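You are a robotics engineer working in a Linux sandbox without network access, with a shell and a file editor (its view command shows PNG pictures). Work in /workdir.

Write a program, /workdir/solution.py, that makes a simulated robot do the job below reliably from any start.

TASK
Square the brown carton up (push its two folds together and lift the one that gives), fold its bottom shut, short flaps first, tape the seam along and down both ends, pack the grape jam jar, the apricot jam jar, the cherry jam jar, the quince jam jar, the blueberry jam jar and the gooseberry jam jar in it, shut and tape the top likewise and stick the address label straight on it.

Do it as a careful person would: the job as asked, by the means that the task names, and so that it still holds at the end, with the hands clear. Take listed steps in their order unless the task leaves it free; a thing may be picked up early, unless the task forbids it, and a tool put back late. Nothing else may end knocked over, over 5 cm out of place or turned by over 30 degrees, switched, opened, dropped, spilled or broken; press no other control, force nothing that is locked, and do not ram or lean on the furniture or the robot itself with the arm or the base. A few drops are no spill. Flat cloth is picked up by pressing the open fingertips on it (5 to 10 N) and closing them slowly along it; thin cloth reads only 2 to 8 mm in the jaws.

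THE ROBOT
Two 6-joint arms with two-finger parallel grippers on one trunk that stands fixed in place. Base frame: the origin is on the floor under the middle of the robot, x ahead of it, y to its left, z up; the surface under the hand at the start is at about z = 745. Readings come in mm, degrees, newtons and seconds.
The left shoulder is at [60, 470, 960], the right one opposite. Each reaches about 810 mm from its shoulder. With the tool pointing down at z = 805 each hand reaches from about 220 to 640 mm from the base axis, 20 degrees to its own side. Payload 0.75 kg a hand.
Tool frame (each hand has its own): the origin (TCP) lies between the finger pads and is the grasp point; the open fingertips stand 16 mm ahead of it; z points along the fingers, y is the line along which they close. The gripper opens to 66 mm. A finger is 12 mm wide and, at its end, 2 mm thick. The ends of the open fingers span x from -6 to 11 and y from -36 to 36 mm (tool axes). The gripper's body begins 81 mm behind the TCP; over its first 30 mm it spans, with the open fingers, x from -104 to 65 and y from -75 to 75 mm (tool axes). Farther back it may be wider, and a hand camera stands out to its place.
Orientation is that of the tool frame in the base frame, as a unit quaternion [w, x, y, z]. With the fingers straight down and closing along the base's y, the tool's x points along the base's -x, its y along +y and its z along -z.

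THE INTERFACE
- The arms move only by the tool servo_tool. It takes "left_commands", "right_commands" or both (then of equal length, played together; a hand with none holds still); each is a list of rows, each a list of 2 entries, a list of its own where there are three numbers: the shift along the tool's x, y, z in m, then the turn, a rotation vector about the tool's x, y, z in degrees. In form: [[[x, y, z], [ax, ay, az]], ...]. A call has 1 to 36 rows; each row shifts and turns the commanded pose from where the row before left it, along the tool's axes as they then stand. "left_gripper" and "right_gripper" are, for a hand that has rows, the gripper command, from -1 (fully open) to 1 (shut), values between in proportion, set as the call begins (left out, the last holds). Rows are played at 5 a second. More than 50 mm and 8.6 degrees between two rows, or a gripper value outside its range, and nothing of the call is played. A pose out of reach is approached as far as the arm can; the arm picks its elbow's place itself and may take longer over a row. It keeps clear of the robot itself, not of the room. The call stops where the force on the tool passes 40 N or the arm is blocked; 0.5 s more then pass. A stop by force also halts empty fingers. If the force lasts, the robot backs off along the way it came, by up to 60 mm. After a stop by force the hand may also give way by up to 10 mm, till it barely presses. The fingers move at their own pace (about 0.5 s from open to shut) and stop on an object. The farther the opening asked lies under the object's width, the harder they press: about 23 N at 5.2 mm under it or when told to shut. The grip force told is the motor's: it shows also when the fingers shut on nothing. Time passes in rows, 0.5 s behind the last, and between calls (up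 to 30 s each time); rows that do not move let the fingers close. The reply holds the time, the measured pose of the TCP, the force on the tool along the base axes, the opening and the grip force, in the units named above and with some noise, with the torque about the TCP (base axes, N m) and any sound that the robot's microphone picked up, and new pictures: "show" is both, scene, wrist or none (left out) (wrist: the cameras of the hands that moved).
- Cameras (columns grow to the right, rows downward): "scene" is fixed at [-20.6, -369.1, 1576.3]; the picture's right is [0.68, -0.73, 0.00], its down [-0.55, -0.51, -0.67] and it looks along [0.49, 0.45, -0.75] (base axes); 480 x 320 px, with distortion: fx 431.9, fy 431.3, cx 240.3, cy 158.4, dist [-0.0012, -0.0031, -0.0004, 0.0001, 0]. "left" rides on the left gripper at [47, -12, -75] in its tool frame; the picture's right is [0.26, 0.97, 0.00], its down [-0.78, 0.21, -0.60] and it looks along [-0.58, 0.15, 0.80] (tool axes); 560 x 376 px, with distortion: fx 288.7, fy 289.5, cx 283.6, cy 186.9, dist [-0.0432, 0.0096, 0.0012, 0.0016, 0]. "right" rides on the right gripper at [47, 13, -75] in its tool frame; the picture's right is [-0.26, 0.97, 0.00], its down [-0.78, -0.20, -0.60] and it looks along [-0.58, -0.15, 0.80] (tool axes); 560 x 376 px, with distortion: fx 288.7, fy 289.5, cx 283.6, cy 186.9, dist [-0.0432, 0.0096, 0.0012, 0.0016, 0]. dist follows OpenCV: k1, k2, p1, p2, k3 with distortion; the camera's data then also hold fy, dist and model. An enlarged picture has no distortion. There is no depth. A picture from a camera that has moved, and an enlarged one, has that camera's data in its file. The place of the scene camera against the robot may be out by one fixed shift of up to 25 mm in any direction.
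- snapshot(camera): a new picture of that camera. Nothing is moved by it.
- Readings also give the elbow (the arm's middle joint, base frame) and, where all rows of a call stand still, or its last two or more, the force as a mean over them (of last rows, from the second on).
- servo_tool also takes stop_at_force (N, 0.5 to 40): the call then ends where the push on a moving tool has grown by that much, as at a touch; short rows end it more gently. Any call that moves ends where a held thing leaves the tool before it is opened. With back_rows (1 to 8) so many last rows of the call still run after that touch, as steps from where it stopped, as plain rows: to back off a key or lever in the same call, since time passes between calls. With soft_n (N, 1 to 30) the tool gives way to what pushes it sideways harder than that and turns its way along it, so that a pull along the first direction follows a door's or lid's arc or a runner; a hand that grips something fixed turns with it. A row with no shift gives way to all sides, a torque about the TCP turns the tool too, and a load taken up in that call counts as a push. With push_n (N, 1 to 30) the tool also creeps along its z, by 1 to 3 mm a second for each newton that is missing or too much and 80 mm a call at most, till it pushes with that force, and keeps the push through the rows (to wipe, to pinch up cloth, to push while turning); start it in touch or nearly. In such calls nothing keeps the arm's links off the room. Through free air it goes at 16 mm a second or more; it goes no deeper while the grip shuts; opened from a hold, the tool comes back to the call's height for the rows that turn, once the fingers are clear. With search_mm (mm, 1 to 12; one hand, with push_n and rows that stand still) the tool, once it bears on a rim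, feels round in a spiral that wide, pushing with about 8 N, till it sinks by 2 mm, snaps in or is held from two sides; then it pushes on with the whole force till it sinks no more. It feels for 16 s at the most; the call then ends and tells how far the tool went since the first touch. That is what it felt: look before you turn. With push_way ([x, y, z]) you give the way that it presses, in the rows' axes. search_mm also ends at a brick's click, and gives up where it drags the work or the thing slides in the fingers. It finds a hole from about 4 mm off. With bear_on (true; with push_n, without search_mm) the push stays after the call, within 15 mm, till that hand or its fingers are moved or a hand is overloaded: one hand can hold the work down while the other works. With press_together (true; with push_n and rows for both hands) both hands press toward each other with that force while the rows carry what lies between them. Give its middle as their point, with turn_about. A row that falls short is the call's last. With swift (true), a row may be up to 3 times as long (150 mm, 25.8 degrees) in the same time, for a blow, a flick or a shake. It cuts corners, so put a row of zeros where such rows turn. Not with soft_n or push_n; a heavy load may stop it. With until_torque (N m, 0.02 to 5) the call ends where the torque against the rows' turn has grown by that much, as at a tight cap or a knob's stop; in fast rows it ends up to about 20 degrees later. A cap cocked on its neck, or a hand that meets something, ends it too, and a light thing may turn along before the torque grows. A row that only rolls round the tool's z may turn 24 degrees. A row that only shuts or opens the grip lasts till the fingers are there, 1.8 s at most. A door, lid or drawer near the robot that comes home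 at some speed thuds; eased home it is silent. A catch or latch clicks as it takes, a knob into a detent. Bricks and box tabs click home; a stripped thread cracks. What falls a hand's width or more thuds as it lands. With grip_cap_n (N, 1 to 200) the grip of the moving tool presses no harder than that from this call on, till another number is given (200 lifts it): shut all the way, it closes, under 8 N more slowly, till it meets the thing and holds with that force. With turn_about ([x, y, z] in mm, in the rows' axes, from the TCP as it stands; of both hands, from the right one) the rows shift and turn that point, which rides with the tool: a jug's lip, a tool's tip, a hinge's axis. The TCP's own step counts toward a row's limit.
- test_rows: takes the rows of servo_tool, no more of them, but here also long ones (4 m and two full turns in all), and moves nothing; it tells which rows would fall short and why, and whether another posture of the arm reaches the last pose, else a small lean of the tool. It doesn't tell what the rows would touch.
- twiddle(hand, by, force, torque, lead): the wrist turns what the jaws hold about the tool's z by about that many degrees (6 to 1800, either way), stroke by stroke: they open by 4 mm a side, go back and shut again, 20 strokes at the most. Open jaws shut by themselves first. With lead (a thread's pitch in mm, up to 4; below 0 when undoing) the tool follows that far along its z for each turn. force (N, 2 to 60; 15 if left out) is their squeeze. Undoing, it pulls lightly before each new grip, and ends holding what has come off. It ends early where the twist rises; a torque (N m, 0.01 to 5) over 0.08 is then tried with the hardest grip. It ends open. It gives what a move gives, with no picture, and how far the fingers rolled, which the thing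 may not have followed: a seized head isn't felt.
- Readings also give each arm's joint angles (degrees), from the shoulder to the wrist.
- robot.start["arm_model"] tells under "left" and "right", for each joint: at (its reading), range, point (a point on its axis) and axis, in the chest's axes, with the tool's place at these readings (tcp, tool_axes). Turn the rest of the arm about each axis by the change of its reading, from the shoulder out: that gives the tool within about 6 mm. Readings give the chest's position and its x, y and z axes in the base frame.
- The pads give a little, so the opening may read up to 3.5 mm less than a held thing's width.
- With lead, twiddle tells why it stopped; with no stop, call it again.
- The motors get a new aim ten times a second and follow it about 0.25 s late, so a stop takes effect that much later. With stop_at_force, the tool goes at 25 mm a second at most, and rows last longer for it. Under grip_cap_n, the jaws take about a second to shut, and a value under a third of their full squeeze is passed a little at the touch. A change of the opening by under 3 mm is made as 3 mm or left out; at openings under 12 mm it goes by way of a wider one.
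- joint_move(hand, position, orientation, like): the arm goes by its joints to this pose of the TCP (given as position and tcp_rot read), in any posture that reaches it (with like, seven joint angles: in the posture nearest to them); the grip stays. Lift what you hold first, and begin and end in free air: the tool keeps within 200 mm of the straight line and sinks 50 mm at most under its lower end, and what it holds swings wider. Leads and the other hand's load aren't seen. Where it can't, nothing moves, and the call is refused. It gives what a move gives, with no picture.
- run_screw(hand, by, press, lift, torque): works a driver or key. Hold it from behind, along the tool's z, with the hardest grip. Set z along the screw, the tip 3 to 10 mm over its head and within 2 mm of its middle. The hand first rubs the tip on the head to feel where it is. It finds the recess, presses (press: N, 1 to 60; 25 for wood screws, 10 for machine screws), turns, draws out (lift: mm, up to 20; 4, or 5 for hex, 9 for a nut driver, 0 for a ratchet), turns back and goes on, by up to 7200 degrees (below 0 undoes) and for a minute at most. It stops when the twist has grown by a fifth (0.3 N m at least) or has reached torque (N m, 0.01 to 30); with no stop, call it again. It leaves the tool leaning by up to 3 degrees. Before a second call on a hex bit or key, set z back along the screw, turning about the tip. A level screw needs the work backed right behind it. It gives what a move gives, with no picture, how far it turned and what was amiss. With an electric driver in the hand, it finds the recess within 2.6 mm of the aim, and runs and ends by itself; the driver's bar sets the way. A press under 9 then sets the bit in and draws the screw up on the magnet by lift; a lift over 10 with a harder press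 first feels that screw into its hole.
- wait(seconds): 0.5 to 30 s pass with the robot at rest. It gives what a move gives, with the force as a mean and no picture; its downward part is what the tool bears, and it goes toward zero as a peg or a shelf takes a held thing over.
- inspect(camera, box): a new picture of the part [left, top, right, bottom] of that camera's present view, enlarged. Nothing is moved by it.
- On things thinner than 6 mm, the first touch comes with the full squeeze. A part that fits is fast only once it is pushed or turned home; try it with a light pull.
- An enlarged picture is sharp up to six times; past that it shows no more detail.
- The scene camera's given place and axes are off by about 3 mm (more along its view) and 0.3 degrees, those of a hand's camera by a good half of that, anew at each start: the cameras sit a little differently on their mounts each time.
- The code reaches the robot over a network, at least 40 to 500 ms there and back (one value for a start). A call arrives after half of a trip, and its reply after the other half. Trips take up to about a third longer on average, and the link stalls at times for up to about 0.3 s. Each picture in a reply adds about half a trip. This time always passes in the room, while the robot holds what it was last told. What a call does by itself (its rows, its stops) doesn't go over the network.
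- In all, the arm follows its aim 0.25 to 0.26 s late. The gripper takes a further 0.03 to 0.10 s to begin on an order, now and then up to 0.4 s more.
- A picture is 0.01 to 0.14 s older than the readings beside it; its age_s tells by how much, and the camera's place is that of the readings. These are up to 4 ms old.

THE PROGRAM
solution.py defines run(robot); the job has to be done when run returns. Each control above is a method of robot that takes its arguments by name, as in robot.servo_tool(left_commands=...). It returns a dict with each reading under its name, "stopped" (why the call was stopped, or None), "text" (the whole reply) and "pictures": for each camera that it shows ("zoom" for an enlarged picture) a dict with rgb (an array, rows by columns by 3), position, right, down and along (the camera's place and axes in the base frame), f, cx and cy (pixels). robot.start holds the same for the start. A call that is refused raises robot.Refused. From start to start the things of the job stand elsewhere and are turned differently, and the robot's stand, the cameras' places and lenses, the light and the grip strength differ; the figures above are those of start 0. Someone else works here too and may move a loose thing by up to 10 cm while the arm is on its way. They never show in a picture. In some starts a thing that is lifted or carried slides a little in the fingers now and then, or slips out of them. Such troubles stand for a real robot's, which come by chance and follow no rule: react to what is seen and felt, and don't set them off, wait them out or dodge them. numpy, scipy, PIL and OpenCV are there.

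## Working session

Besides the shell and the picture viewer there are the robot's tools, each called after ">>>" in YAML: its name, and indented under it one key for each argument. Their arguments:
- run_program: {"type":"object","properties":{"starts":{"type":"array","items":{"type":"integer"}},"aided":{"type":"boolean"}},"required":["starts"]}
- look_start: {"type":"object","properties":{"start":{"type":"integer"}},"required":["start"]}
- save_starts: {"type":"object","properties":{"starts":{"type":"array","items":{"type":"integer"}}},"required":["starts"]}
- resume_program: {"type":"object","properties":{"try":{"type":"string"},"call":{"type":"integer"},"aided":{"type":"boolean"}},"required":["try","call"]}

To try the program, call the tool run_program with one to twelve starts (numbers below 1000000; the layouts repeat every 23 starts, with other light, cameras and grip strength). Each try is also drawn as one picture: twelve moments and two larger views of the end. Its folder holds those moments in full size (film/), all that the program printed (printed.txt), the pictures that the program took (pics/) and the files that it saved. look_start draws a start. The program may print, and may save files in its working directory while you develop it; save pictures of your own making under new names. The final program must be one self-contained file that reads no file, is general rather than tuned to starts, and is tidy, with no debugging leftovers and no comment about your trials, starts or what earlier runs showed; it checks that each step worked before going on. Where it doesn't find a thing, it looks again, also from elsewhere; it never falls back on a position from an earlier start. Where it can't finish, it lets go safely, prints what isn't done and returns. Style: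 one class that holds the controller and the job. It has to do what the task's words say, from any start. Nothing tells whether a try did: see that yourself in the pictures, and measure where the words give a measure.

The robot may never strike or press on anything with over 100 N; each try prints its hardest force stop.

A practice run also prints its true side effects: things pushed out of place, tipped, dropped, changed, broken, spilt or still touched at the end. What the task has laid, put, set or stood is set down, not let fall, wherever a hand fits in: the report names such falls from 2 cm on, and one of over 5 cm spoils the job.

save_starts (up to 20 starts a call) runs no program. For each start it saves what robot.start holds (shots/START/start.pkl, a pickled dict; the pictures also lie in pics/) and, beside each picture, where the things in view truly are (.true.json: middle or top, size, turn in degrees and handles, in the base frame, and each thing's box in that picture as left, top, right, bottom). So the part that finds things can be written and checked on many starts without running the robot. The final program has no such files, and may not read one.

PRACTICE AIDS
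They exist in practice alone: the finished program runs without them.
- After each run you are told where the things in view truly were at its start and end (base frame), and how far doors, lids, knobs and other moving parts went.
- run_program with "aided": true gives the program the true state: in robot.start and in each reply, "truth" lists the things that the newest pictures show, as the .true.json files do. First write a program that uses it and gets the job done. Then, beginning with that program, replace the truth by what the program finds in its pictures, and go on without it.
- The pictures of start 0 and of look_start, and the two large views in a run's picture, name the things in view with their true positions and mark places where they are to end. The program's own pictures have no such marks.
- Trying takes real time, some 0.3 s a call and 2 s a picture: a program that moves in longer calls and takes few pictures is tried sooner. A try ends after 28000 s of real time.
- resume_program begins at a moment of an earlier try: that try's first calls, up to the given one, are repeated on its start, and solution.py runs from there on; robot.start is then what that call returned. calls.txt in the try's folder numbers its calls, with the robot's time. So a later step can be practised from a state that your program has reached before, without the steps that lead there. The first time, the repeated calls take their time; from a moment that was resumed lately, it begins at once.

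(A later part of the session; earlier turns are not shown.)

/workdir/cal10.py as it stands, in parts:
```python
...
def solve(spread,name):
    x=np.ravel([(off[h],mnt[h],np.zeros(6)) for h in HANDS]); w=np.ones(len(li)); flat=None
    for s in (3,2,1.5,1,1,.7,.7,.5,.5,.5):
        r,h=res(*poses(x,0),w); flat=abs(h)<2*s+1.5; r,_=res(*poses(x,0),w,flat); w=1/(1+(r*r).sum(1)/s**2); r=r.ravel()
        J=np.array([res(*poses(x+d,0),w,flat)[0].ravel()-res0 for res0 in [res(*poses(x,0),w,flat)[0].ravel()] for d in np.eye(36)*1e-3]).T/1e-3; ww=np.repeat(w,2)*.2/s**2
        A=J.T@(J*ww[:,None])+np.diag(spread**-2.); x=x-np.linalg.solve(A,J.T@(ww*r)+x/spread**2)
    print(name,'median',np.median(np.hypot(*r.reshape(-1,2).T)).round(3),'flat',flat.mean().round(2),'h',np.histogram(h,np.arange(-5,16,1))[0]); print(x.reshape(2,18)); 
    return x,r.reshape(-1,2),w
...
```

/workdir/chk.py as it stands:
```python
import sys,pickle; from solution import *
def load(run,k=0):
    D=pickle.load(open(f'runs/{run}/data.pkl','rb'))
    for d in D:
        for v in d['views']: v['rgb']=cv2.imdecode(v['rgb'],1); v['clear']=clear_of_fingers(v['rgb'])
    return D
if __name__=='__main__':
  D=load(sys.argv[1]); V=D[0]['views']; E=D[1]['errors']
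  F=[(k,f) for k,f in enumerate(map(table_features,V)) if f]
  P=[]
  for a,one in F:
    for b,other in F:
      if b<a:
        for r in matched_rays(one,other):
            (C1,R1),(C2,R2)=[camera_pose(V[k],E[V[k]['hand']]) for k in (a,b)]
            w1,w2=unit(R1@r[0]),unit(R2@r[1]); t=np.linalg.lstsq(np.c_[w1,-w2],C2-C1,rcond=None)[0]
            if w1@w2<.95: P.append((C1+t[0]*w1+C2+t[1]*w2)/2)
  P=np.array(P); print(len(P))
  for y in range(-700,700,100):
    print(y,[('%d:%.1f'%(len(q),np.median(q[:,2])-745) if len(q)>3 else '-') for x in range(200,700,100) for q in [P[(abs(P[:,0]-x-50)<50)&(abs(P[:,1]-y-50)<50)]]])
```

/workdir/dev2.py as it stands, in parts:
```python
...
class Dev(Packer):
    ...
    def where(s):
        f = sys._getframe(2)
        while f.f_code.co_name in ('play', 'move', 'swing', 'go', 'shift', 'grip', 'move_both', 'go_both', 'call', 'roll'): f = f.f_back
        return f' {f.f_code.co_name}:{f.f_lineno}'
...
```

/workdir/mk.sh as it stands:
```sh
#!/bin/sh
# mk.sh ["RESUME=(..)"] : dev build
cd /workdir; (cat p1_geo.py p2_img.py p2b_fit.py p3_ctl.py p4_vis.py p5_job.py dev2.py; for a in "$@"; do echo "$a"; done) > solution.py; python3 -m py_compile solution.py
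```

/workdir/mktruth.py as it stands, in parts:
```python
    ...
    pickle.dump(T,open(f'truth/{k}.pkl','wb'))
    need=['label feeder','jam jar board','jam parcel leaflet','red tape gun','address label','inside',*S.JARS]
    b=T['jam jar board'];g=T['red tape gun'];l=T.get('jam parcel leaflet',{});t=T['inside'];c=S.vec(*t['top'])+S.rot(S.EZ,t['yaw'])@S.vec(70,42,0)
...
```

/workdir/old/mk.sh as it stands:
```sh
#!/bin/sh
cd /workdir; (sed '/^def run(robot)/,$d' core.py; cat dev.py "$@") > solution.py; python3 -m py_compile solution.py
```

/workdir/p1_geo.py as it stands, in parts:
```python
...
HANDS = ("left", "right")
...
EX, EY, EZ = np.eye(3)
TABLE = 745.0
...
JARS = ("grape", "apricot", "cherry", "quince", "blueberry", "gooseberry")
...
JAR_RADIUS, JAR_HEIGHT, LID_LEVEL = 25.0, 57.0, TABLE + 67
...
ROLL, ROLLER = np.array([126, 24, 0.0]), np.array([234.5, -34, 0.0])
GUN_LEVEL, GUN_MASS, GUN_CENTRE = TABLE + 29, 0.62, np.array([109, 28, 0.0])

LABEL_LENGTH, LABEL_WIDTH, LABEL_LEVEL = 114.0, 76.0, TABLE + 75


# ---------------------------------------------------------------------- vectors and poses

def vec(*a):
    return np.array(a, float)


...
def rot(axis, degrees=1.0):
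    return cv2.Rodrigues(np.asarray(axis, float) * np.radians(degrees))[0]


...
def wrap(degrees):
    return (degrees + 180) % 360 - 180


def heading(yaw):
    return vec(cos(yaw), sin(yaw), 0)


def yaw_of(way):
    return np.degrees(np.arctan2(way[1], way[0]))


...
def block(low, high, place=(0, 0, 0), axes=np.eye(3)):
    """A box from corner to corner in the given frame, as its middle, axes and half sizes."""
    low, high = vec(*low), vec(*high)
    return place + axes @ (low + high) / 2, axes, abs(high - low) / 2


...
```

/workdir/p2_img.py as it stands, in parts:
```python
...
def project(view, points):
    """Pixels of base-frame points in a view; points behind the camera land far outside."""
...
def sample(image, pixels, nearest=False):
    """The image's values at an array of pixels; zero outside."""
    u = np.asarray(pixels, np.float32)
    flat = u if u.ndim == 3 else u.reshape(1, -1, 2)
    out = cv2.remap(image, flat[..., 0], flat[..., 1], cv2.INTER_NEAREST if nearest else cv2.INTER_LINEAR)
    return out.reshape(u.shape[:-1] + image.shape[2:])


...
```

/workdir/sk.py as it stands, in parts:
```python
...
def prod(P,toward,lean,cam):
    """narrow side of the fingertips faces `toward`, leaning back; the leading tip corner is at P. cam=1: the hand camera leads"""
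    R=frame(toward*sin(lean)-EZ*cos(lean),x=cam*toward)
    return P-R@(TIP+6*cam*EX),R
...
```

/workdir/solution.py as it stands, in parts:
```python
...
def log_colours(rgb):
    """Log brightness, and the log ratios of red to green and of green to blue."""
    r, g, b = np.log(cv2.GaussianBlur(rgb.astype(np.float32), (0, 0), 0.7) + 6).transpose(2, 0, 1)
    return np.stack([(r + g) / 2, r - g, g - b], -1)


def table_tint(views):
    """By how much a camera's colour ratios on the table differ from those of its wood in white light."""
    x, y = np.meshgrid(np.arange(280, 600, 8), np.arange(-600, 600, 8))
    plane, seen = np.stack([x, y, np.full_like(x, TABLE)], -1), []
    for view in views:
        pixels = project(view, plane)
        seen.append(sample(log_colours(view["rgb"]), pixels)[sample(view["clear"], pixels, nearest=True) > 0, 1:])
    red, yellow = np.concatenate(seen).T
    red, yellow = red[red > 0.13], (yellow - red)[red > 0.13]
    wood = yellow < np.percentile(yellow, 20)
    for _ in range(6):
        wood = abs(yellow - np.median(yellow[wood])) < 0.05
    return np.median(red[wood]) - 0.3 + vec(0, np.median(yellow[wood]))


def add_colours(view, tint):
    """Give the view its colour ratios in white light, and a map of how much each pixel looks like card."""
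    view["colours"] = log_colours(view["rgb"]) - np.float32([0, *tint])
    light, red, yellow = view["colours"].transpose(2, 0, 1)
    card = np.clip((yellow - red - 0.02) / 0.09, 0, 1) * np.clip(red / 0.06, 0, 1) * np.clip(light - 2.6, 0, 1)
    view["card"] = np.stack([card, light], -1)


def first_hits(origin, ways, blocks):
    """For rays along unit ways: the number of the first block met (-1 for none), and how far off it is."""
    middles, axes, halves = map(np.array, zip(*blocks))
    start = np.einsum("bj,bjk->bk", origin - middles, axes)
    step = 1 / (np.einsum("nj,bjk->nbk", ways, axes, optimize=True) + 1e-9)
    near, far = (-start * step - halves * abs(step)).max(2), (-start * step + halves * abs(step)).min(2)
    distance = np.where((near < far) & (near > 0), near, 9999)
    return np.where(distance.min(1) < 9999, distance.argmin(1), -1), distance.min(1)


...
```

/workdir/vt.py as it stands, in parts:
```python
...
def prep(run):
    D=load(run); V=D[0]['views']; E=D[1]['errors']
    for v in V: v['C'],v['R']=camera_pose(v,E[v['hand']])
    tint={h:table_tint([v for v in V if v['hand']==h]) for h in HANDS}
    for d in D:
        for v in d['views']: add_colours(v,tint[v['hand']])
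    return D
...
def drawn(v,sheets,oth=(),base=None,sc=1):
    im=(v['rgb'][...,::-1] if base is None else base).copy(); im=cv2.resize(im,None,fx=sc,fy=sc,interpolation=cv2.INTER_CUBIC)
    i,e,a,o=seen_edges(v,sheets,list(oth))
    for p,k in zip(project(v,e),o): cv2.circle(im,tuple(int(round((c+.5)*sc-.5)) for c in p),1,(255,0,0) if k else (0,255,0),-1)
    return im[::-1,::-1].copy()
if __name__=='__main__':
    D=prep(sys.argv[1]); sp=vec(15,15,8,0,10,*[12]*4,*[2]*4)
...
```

View /workdir/v/m.png

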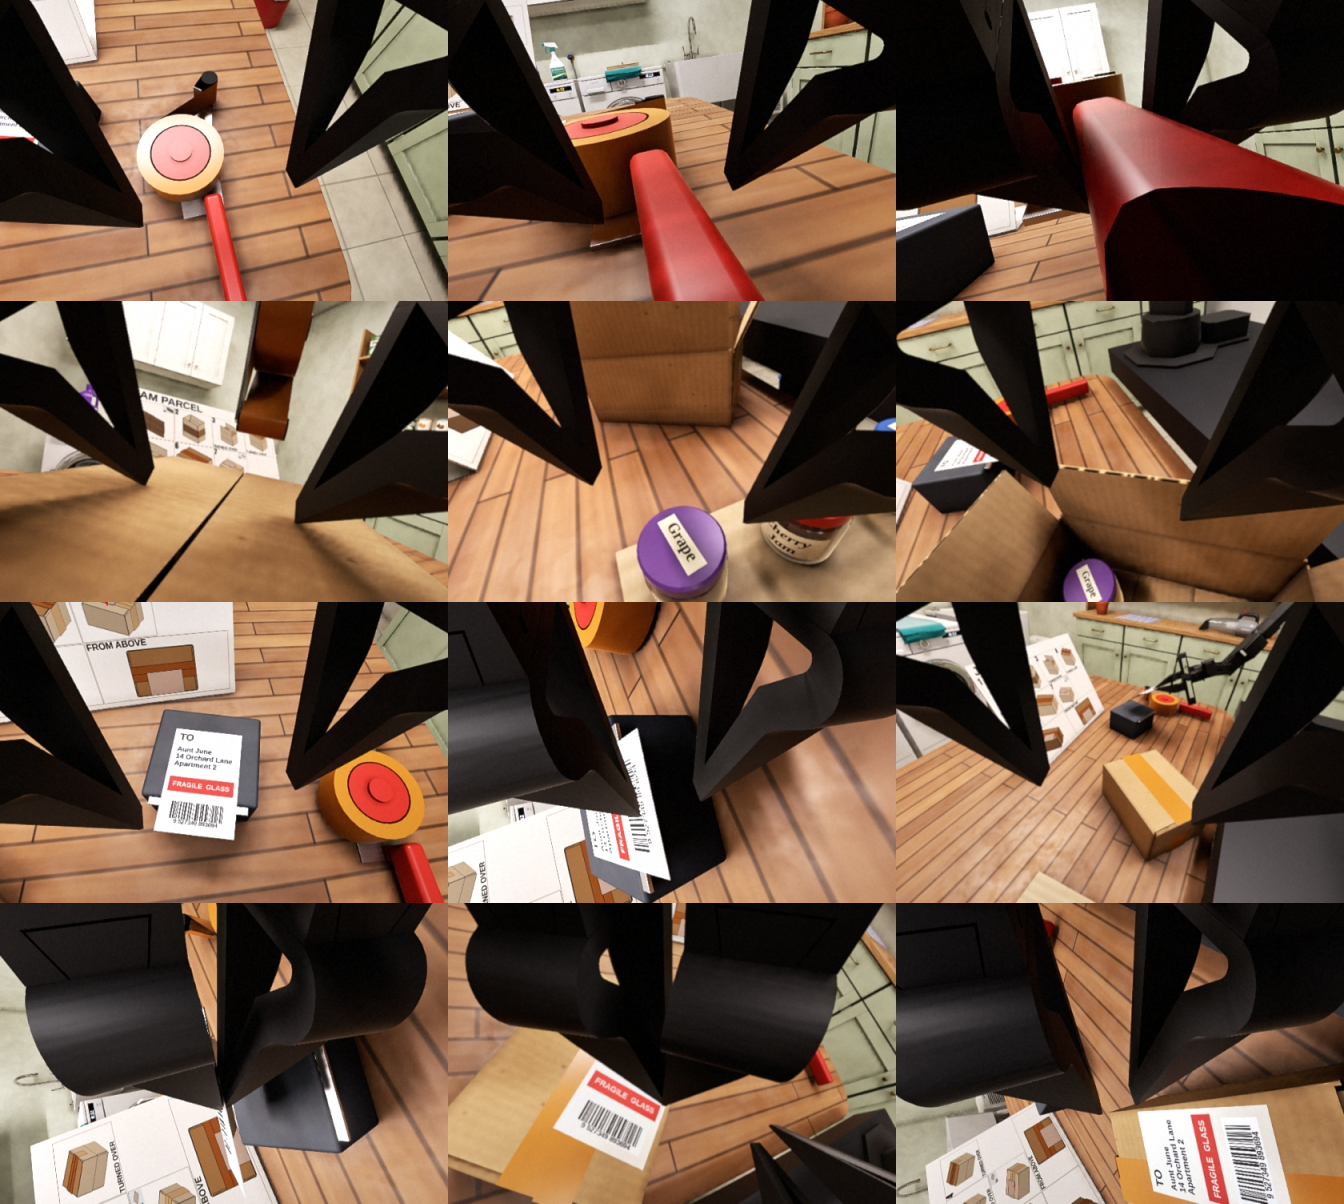

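```bash
cd /workdir && cat > p2b_fit.py <<'EOF'


# ---------------------------------------------------------------------- colours

def log_colours(rgb):
    """Log brightness, and the log ratios of red to green and of green to blue."""
    r, g, b = np.log(cv2.GaussianBlur(rgb.astype(np.float32), (0, 0), 0.7) + 6).transpose(2, 0, 1)
    return np.stack([(r + g) / 2, r - g, g - b], -1)


def table_tint(views):
    """By how much a camera's colour ratios on the table differ from those of its wood in white light."""
    x, y = np.meshgrid(np.arange(280, 600, 8), np.arange(-600, 600, 8))
    plane, seen = np.stack([x, y, np.full_like(x, TABLE)], -1), []
    for view in views:
        pixels = project(view, plane)
        seen.append(sample(log_colours(view["rgb"]), pixels)[sample(view["clear"], pixels, nearest=True) > 0, 1:])
    red, yellow = np.concatenate(seen).T
    red, excess = red[red > 0.13], (yellow - red)[red > 0.13]
    wood = excess < np.percentile(excess, 20)
    for _ in range(6):
        wood = abs(excess - np.median(excess[wood])) < 0.05
    return np.median(red[wood]) + vec(0, np.median(excess[wood])) - WOOD


def likeness(view, colour):
    """Two channels: how much each pixel looks like the named colour (0 to 1), and its log brightness."""
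    if colour not in view:
        light, red, yellow = (log_colours(view["rgb"]) - np.float32([0, *view["tint"]])).transpose(2, 0, 1)
        depth = np.hypot(red, yellow)
        if colour == "card":
            tests = (yellow - 0.92 * red - 0.1) / 0.09, (red - 0.04) / 0.05, light - 2.6
        elif colour == "white":
            tests = (0.22 - depth) / 0.1, (light - np.percentile(light, 85) + 0.45) / 0.3
        else:
            hue, width, least = HUES[colour]
            tests = 2 - 2 * abs(wrap(np.degrees(np.arctan2(yellow, red)) - hue)) / width, (depth - least) / 0.15, light - 3
        view[colour] = np.stack([np.prod(np.clip(tests, 0, 1), 0), light], -1).astype(np.float32)
    return view[colour]


# ---------------------------------------------------------------------- fitting sheets to pictures
# A sheet is a block whose faces look along its y. A shape makes sheets of a row of numbers: x, y, yaw and more.

def level(middle, yaw, length, width, thickness=0.1):
    return middle, rot(EZ, yaw) @ rot(EX, 90), vec(length, thickness, width) / 2


def disc(middle, radius, thickness):
    return [level(middle, yaw, 2 * radius, 0.4 * radius, thickness) for yaw in np.arange(0, 180, 22.5)]


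def lid_shape(x, height=LID_LEVEL):
    return disc(vec(*x[:2], height - 5), JAR_RADIUS - 1, 10)


def gun_shape(x):
    middle, axes = vec(*x[:2], GUN_LEVEL), rot(EZ, x[2])
    return [level(middle + 2 * axes[:, 0], x[2], 134, 22, 20), *disc(middle + axes @ ROLL + 26 * EZ, 38, 0.1)]


def label_shape(x, height=LABEL_LEVEL):
    return [level(vec(*x[:2], height), x[2], LABEL_LENGTH, LABEL_WIDTH)]


def board_shape(x):
    return [level(vec(*x[:2], TABLE + 5), x[2], 270, 180, 10)]


def leaflet_shape(x):
    return [block((-210, 0, 0), (210, 2, 282), vec(*x[:2], TABLE), rot(EZ, x[2] - 90) @ rot(EX, -20))]


def first_hits(origin, ways, blocks):
    """For rays along unit ways: the number of the first block met (-1 for none), and how far off it is."""
    middles, axes, halves = map(np.array, zip(*blocks))
    start = np.einsum("bj,bjk->bk", origin - middles, axes)
    step = 1 / (np.einsum("nj,bjk->nbk", ways, axes, optimize=True) + 1e-9)
    near, far = (-start * step - halves * abs(step)).max(2), (-start * step + halves * abs(step)).min(2)
    distance = np.where((near < far) & (near > 0), near, 9999)
    return np.where(distance.min(1) < 9999, distance.argmin(1), -1), distance.min(1)


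@cache
def rim_of(length, width):
    """Points round a rectangle of these half sizes in the plane of x and z, and the outward ways there."""
    def spaced(half):
        return np.linspace(-half, half, 2 * max(1, round(half / 6)) + 1)[1::2]

    return np.array([(a * length, 0, t, a, 0, 0) for a in (-1, 1) for t in spaced(width)]
                    + [(t, 0, a * width, 0, 0, a) for a in (-1, 1) for t in spaced(length)])


def rims(sheets):
    """Points round the sheets: the number of each one's sheet, its place and its outward way."""
    parts = [(k, middle, axes, rim_of(half[0], half[2])) for k, (middle, axes, half) in enumerate(sheets)]
    return (np.concatenate([[k] * len(rim) for k, _, _, rim in parts]),
            np.concatenate([middle + rim[:, :3] @ axes.T for _, middle, axes, rim in parts]),
            np.concatenate([rim[:, 3:] @ axes.T for _, _, axes, rim in parts]))


def seen_edges(origin, sheets, others=()):
    """The rim points that show as edges from a place: their numbers, places and ways across, and which are outline."""
    owner, points, outward = rims(sheets)
    _, axes, halves = map(np.array, zip(*sheets))
    normals, rays = axes[owner, :, 1], points - origin
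    distance = np.linalg.norm(rays, axis=1, keepdims=True)
    across = np.cross(rays, np.cross(outward, normals))
    across *= (np.sign((across * outward).sum(1)) / np.linalg.norm(across, axis=1))[:, None]
    points = points + across * (halves[owner, 1] * abs((across * normals).sum(1)))[:, None]
    front, depth = first_hits(origin, (points - across - origin) / distance, [*sheets, *others])
    behind, beyond = first_hits(origin, (points + 3 * across - origin) / distance, sheets)
    flush = (behind >= 0) & (abs(beyond - distance[:, 0]) < 25) & (abs((axes[behind, :, 1] * normals).sum(1)) > 0.96)
    i = np.flatnonzero(((front == owner) | (depth > distance[:, 0] - 8)) & ~flush)
    return i, points[i], across[i], behind[i] < 0


def edge_offsets(view, colour, points, across, outline, reach):
    """Each point's pixel, mm per pixel across its edge, how far that way the picture has an edge, and how clear."""
    pixels = project(view, points)
    normal = project(view, points + across) - pixels
    scale = np.linalg.norm(normal, axis=1, keepdims=True)
    normal, steps = normal / scale, np.arange(-16, 17) * np.maximum(0.7, reach * scale / 7)
    lines = pixels[:, None] + steps[..., None] * normal[:, None]
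    profile = sum(sample(likeness(view, colour), lines + t * normal[:, None, ::-1] * (1, -1)) for t in range(-4, 5, 2)) / 5
    drop = 0.4 * (profile[:, :-4] - profile[:, 4:]) + 0.6 * (profile[:, 1:-3] - profile[:, 3:-1])
    contrast, steps = np.tanh(abs(drop[..., 1]) / 0.3), steps[:, 2:-2]
    strength = np.where(outline[:, None], 0.7 * drop[..., 0] + 0.3 * contrast, 0.7 * contrast).clip(0)
    weights = (strength * np.exp(-0.5 * (steps / (reach * scale + 0.7)) ** 2)) ** 6 + 1e-30
    weights *= abs(np.arange(steps.shape[1]) - weights.argmax(1)[:, None]) <= 2
    weights /= weights.sum(1, keepdims=True)
    return pixels, normal / scale, (weights * steps).sum(1) / scale[:, 0], (weights * strength).sum(1)


def fit(views, colour, shape, start, spread, others=(), reaches=(10, 7, 5, 4, 3, 2, 2)):
    """Move the shape's numbers, by about their spread at most, till its edges lie on those in the views.

    Gives the numbers, and for each edge point in sight how well the pictures bear it out (0 to 1).
    """
    x, free, support = vec(*start), np.flatnonzero(spread), []
    for reach in reaches:
        sheets, support = shape(x), []
        moves = np.array([rims(shape(x + 0.1 * np.eye(len(x))[k]))[1] for k in free]) / 0.1 - rims(sheets)[1] / 0.1
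        stiffness = vec(*spread)[free] ** -2
        H, pull = np.diag(stiffness), (start - x)[free] * stiffness
        for view in views:
            found = seen_edges(view["C"], sheets, others)
            clear = sample(view["clear"], project(view, found[1]), nearest=True) > 0
            if clear.any():
                i, points, across, outline = (part[clear] for part in found)
                pixels, normal, offset, strength = edge_offsets(view, colour, points, across, outline, reach)
                J = ((project(view, points + moves[:, i]) - pixels) * normal).sum(2)
                weight = 0.3 * strength**2 / (reach**2 / 2 + offset**2)
                H, pull = H + J * weight @ J.T, pull + J @ (weight * offset)
                support += list(np.minimum(strength / 0.45, 1) * np.exp(-(offset / 3.5) ** 2))
        x[free] += np.linalg.solve(H, pull)
    return x, np.array(support)


def merit(support):
    """How much speaks for a fit, less what speaks against it."""
    return (support - 0.35).sum()


def borne_out(support):
    return support.sum() / (len(support) + 3)


def search(views, colour, shape, guess, span, turns, pitch):
    """The three likeliest starts for a fit, from a sweep of the shape's outline over places and turns."""
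    grid = np.mgrid[-span:span + 1:pitch, -span:span + 1:pitch, :1].reshape(3, -1).T
    images = [np.where(view["clear"], likeness(view, colour)[..., 0] + 1, -99).astype(np.float32) for view in views]
    found = []
    for turn in turns:
        x, total = guess + turn * np.eye(len(guess))[2], -1e-6 * (grid**2).sum(1)
        sheets = shape(x)
        for view, image in zip(views, images):
            _, points, across, outline = seen_edges(view["C"], sheets)
            inside, outside = (sample(image, project(view, grid[:, None] + (points + side * pitch * across)[outline]), True)
                               for side in (-0.7, 0.7))
            total += np.where(np.minimum(inside, outside) > 0, inside - outside, 0).sum(1)
        x[:2] += grid[total.argmax(), :2]
        found.append((total.max(), x))
    return [x for _, x in sorted(found, key=lambda pair: -pair[0])[:3]]


def locate(views, colour, shape, guesses, spread, span, turns=(0,), pitch=8, others=()):
    """The best fit of the shape within the span and the turns of one of the guesses."""
    starts = [start for guess in guesses for start in [guess, *search(views, colour, shape, guess, span, turns, pitch)]]
    return max((fit(views, colour, shape, start, spread, others) for start in starts), key=lambda found: merit(found[1]))
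EOF
python3 - <<'EOF'
s=open('p1_geo.py').read()
s=s.replace('''LABEL_LEVEL = 114.0, 76.0, TABLE + 75
''','''LABEL_LEVEL = 114.0, 76.0, TABLE + 75

# Colours, as log ratios of red to green and green to blue: the table's, and for others their angle in that plane,
# how far it may be off and their least depth.
WOOD = np.array([0.33, 0.38])
HUES = {"grape": (-52, 40, 0.1), "apricot": (67, 16, 0.5), "cherry": (7, 28, 0.2), "quince": (88, 18, 0.3),
        "blueberry": (-116, 35, 0.15), "gooseberry": (126, 30, 0.2), "red": (7, 30, 0.2), "tape": (72, 16, 0.7)}
''')
open('p1_geo.py','w').write(s)
s=open('p2_img.py').read()
s=s.replace('''    u = np.asarray(pixels, np.float32)
''','''    u = np.asarray(pixels, np.float32)
    if not u.size:
        return np.zeros(u.shape[:-1] + image.shape[2:])
''')
open('p2_img.py','w').write(s)
s=open('vt.py').read()
s=s.replace("add_colours(v,tint[v['hand']])","v['tint']=tint[v['hand']]").replace("seen_edges(v,sheets","seen_edges(v['C'],sheets")
s=s[:s.index("if __name__")]+'''def surv(k):
    V=pickle.load(open(f'surv/{k}.pkl','rb'))[0]; T=pickle.load(open(f'truth/{k}.pkl','rb'))
    tint={h:table_tint([v for v in V if v['hand']==h]) for h in HANDS}
    for v in V: v['tint']=tint[v['hand']]
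    return V,T
'''
open('vt.py','w').write(s)
EOF
./mk.sh; cat > t8.py <<'EOF'
from vt import *
from multiprocessing import Pool
def one(k):
    V,T=surv(k); t0=time.time(); o=[k]; J=[]; E=[]; S=[]
    for n in JARS:
        x,s=locate(V,n,lid_shape,[vec(440,330,0)],(10,10,0),290); J.append(x[:2]); E.append(x[:2]-T[n]['centre'][:2]); S.append(borne_out(s))
    m=np.median(E,0); o+=['jars',m.round(),abs(E-m).max(1).round().astype(int),'%.2f'%min(S)]
    J=np.array(J); yaw=yaw_of(np.linalg.svd(J-J.mean(0))[2][0]); x,s=fit(V,'card',board_shape,vec(*J.mean(0),yaw),(10,10,5)); b=T['jam jar board']
    o+=['board',(x[:2]-b['centre'][:2]).round(),round(wrap(2*(x[2]-b['yaw']-90))/2),'%.2f'%borne_out(s)]
    R=[v for v in V if v['hand']=='right']
    x,s=locate(R,'red',gun_shape,[vec(330,-450,0)],(10,10,8),200,range(-40,41,8)); g=T['red tape gun']
    o+=['gun',(x-(*g['handles'][0][:2],g['yaw'])).round(),'%.2f'%borne_out(s)]
    x,s=locate(R,'white',label_shape,[vec(480,-260,0)],(10,10,8),200,range(-60,61,10)); g=T['address label']
    o+=['label',(x-(*g['centre'][:2],g['yaw']+90)).round(),'%.2f'%borne_out(s)]
    x,s=locate(V,'white',leaflet_shape,[vec(630,0,0)],(20,20,8),120,range(-24,25,6),15); g=T.get('jam parcel leaflet')
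    o+=['leaf',(x-(*(g['centre'][:2]-96*heading(g['yaw']+90)[:2]),g['yaw']+90)).round() if g else ('abs',*x.round().astype(int).tolist()),'%.2f'%borne_out(s),'%.0fs'%(time.time()-t0)]
    return ' '.join(' '.join(map(str,o)).replace('.]',']').replace('. ',' ').split()).replace('[ ','[')
if __name__=='__main__':
    with Pool(2) as p:
        for r in p.imap(one,[int(a) for a in sys.argv[1:]] or range(23)): print(r)
EOF
OMP_NUM_THREADS=1 python3 t8.py
```

```text
0 jars [3 -5] [1 1 1 2 2 1] 0.50 board [4 -13] -2 0.46 gun [0 -3 1] 0.72 label [-6 -6 -0] 0.75 leaf [-2 -6 -0] 0.65 5s
1 jars [-5 3] [1 1 0 0 1 0] 0.62 board [-6 3] 1 0.72 gun [6 4 2] 0.85 label [-1 4 0] 0.91 leaf ('abs', 624, -54, 2) 0.70 5s
2 jars [1 -1] [1 0 0 0 2 2] 0.48 board [1 0] 0 0.74 gun [7 -1 1] 0.77 label [2 -1 -0] 0.90 leaf ('abs', 607, -136, 0) 0.56 5s
3 jars [-1 0] [0 0 1 1 3 12] 0.52 board [-5 -1] 0 0.54 gun [3 2 1] 0.78 label [-3 3 0] 0.89 leaf ('abs', 639, -137, 5) 0.44 5s
4 jars [1 -0] [1 1 1 1 1 1] 0.53 board [1 1] 0 0.61 gun [-4 -2 -1] 0.80 label [-4 -6 -1] 0.92 leaf [-0 -11 -0] 0.61 5s
5 jars [2 -1] [0 1 0 1 1 2] 0.72 board [3 -1] 0 0.65 gun [5 -4 1] 0.75 label [1 -4 0] 0.93 leaf [3 -1 -0] 0.64 5s
6 jars [4 -4] [1 3 0 0 1 1] 0.52 board [5 -4] 0 0.54 gun [1 -4 0] 0.82 label [0 -7 0] 0.88 leaf [3 -4 -1] 0.61 5s
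7 jars [-2 1] [1 3 3 0 0 1] 0.39 board [-0 -0] 0 0.42 gun [7 1 1] 0.78 label [2 -0 1] 0.90 leaf ('abs', 659, -36, -4) 0.55 5s
8 jars [-0 2] [1 3 2 1 2 3] 0.51 board [-1 2] 0 0.62 gun [5 -2 1] 0.73 label [0 -3 1] 0.78 leaf [-2 -5 0] 0.61 5s
9 jars [-2 -4] [0 2 1 1 4 2] 0.39 board [-2 -4] 0 0.56 gun [-2 1 -0] 0.77 label [-4 -2 0] 0.93 leaf [0 -3 -0] 0.57 5s
10 jars [1 11] [2 4 1 2 3 3] 0.54 board [4 10] 0 0.53 gun [12 3 1] 0.76 label [6 4 0] 0.88 leaf ('abs', 639, -1, 2) 0.59 5s
11 jars [-2 4] [1 2 0 0 1 1] 0.65 board [-2 5] 0 0.54 gun [10 4 2] 0.76 label [2 3 1] 0.84 leaf ('abs', 649, -42, -5) 0.60 5s
12 jars [1 -1] [1 1 2 0 2 1] 0.58 board [0 -0] 0 0.76 gun [2 2 1] 0.79 label [-2 -1 -0] 0.92 leaf ('abs', 617, -62, -1) 0.63 5s
13 jars [7 -1] [1 2 0 0 2 4] 0.56 board [7 -2] 0 0.56 gun [11 -3 1] 0.67 label [5 -5 -0] 0.70 leaf ('abs', 659, -134, 2) 0.54 5s
14 jars [-2 3] [2 0 0 0 1 2] 0.72 board [-2 3] 0 0.67 gun [7 0 2] 0.80 label [1 2 -0] 0.94 leaf ('abs', 632, -114, 3) 0.45 5s
15 jars [-4 3] [1 2 1 0 1 1] 0.55 board [-6 -1] 1 0.45 gun [5 0 0] 0.74 label [-1 1 1] 0.87 leaf ('abs', 626, -104, 11) 0.64 4s
16 jars [3 -2] [0 1 0 1 0 0] 0.71 board [2 -2] 0 0.71 gun [2 -3 1] 0.78 label [-2 -5 -0] 0.90 leaf ('abs', 650, -36, 1) 0.71 5s
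17 jars [7 -4] [4 0 1 1 1 1] 0.71 board [8 -4] 0 0.72 gun [5 -3 1] 0.79 label [2 -4 -1] 0.92 leaf ('abs', 701, -72, 0) 0.60 5s
18 jars [-5 1] [0 1 1 1 1 1] 0.50 board [-9 -1] 1 0.52 gun [8 -1 1] 0.78 label [0 -2 2] 0.76 leaf ('abs', 642, 97, -8) 0.64 5s
19 jars [-6 1] [5 2 5 2 2 2] 0.36 board [-3 -1] 0 0.46 gun [1 0 1] 0.79 label [-5 -1 1] 0.72 leaf ('abs', 647, -2, 0) 0.59 5s
20 jars [3 3] [2 1 1 1 1 1] 0.60 board [3 4] 1 0.68 gun [13 4 2] 0.78 label [6 4 0] 0.91 leaf ('abs', 702, -75, -19) 0.65 5s
21 jars [2 2] [2 2 2 2 1 2] 0.59 board [4 3] 1 0.54 gun [13 1 1] 0.73 label [7 1 0] 0.90 leaf ('abs', 697, -124, 18) 0.66 5s
22 jars [-1 2] [1 1 1 1 1 0] 0.72 board [-1 2] 0 0.71 gun [7 -1 2] 0.76 label [1 1 -0] 0.87 leaf ('abs', 679, -78, 0) 0.71 5s
```

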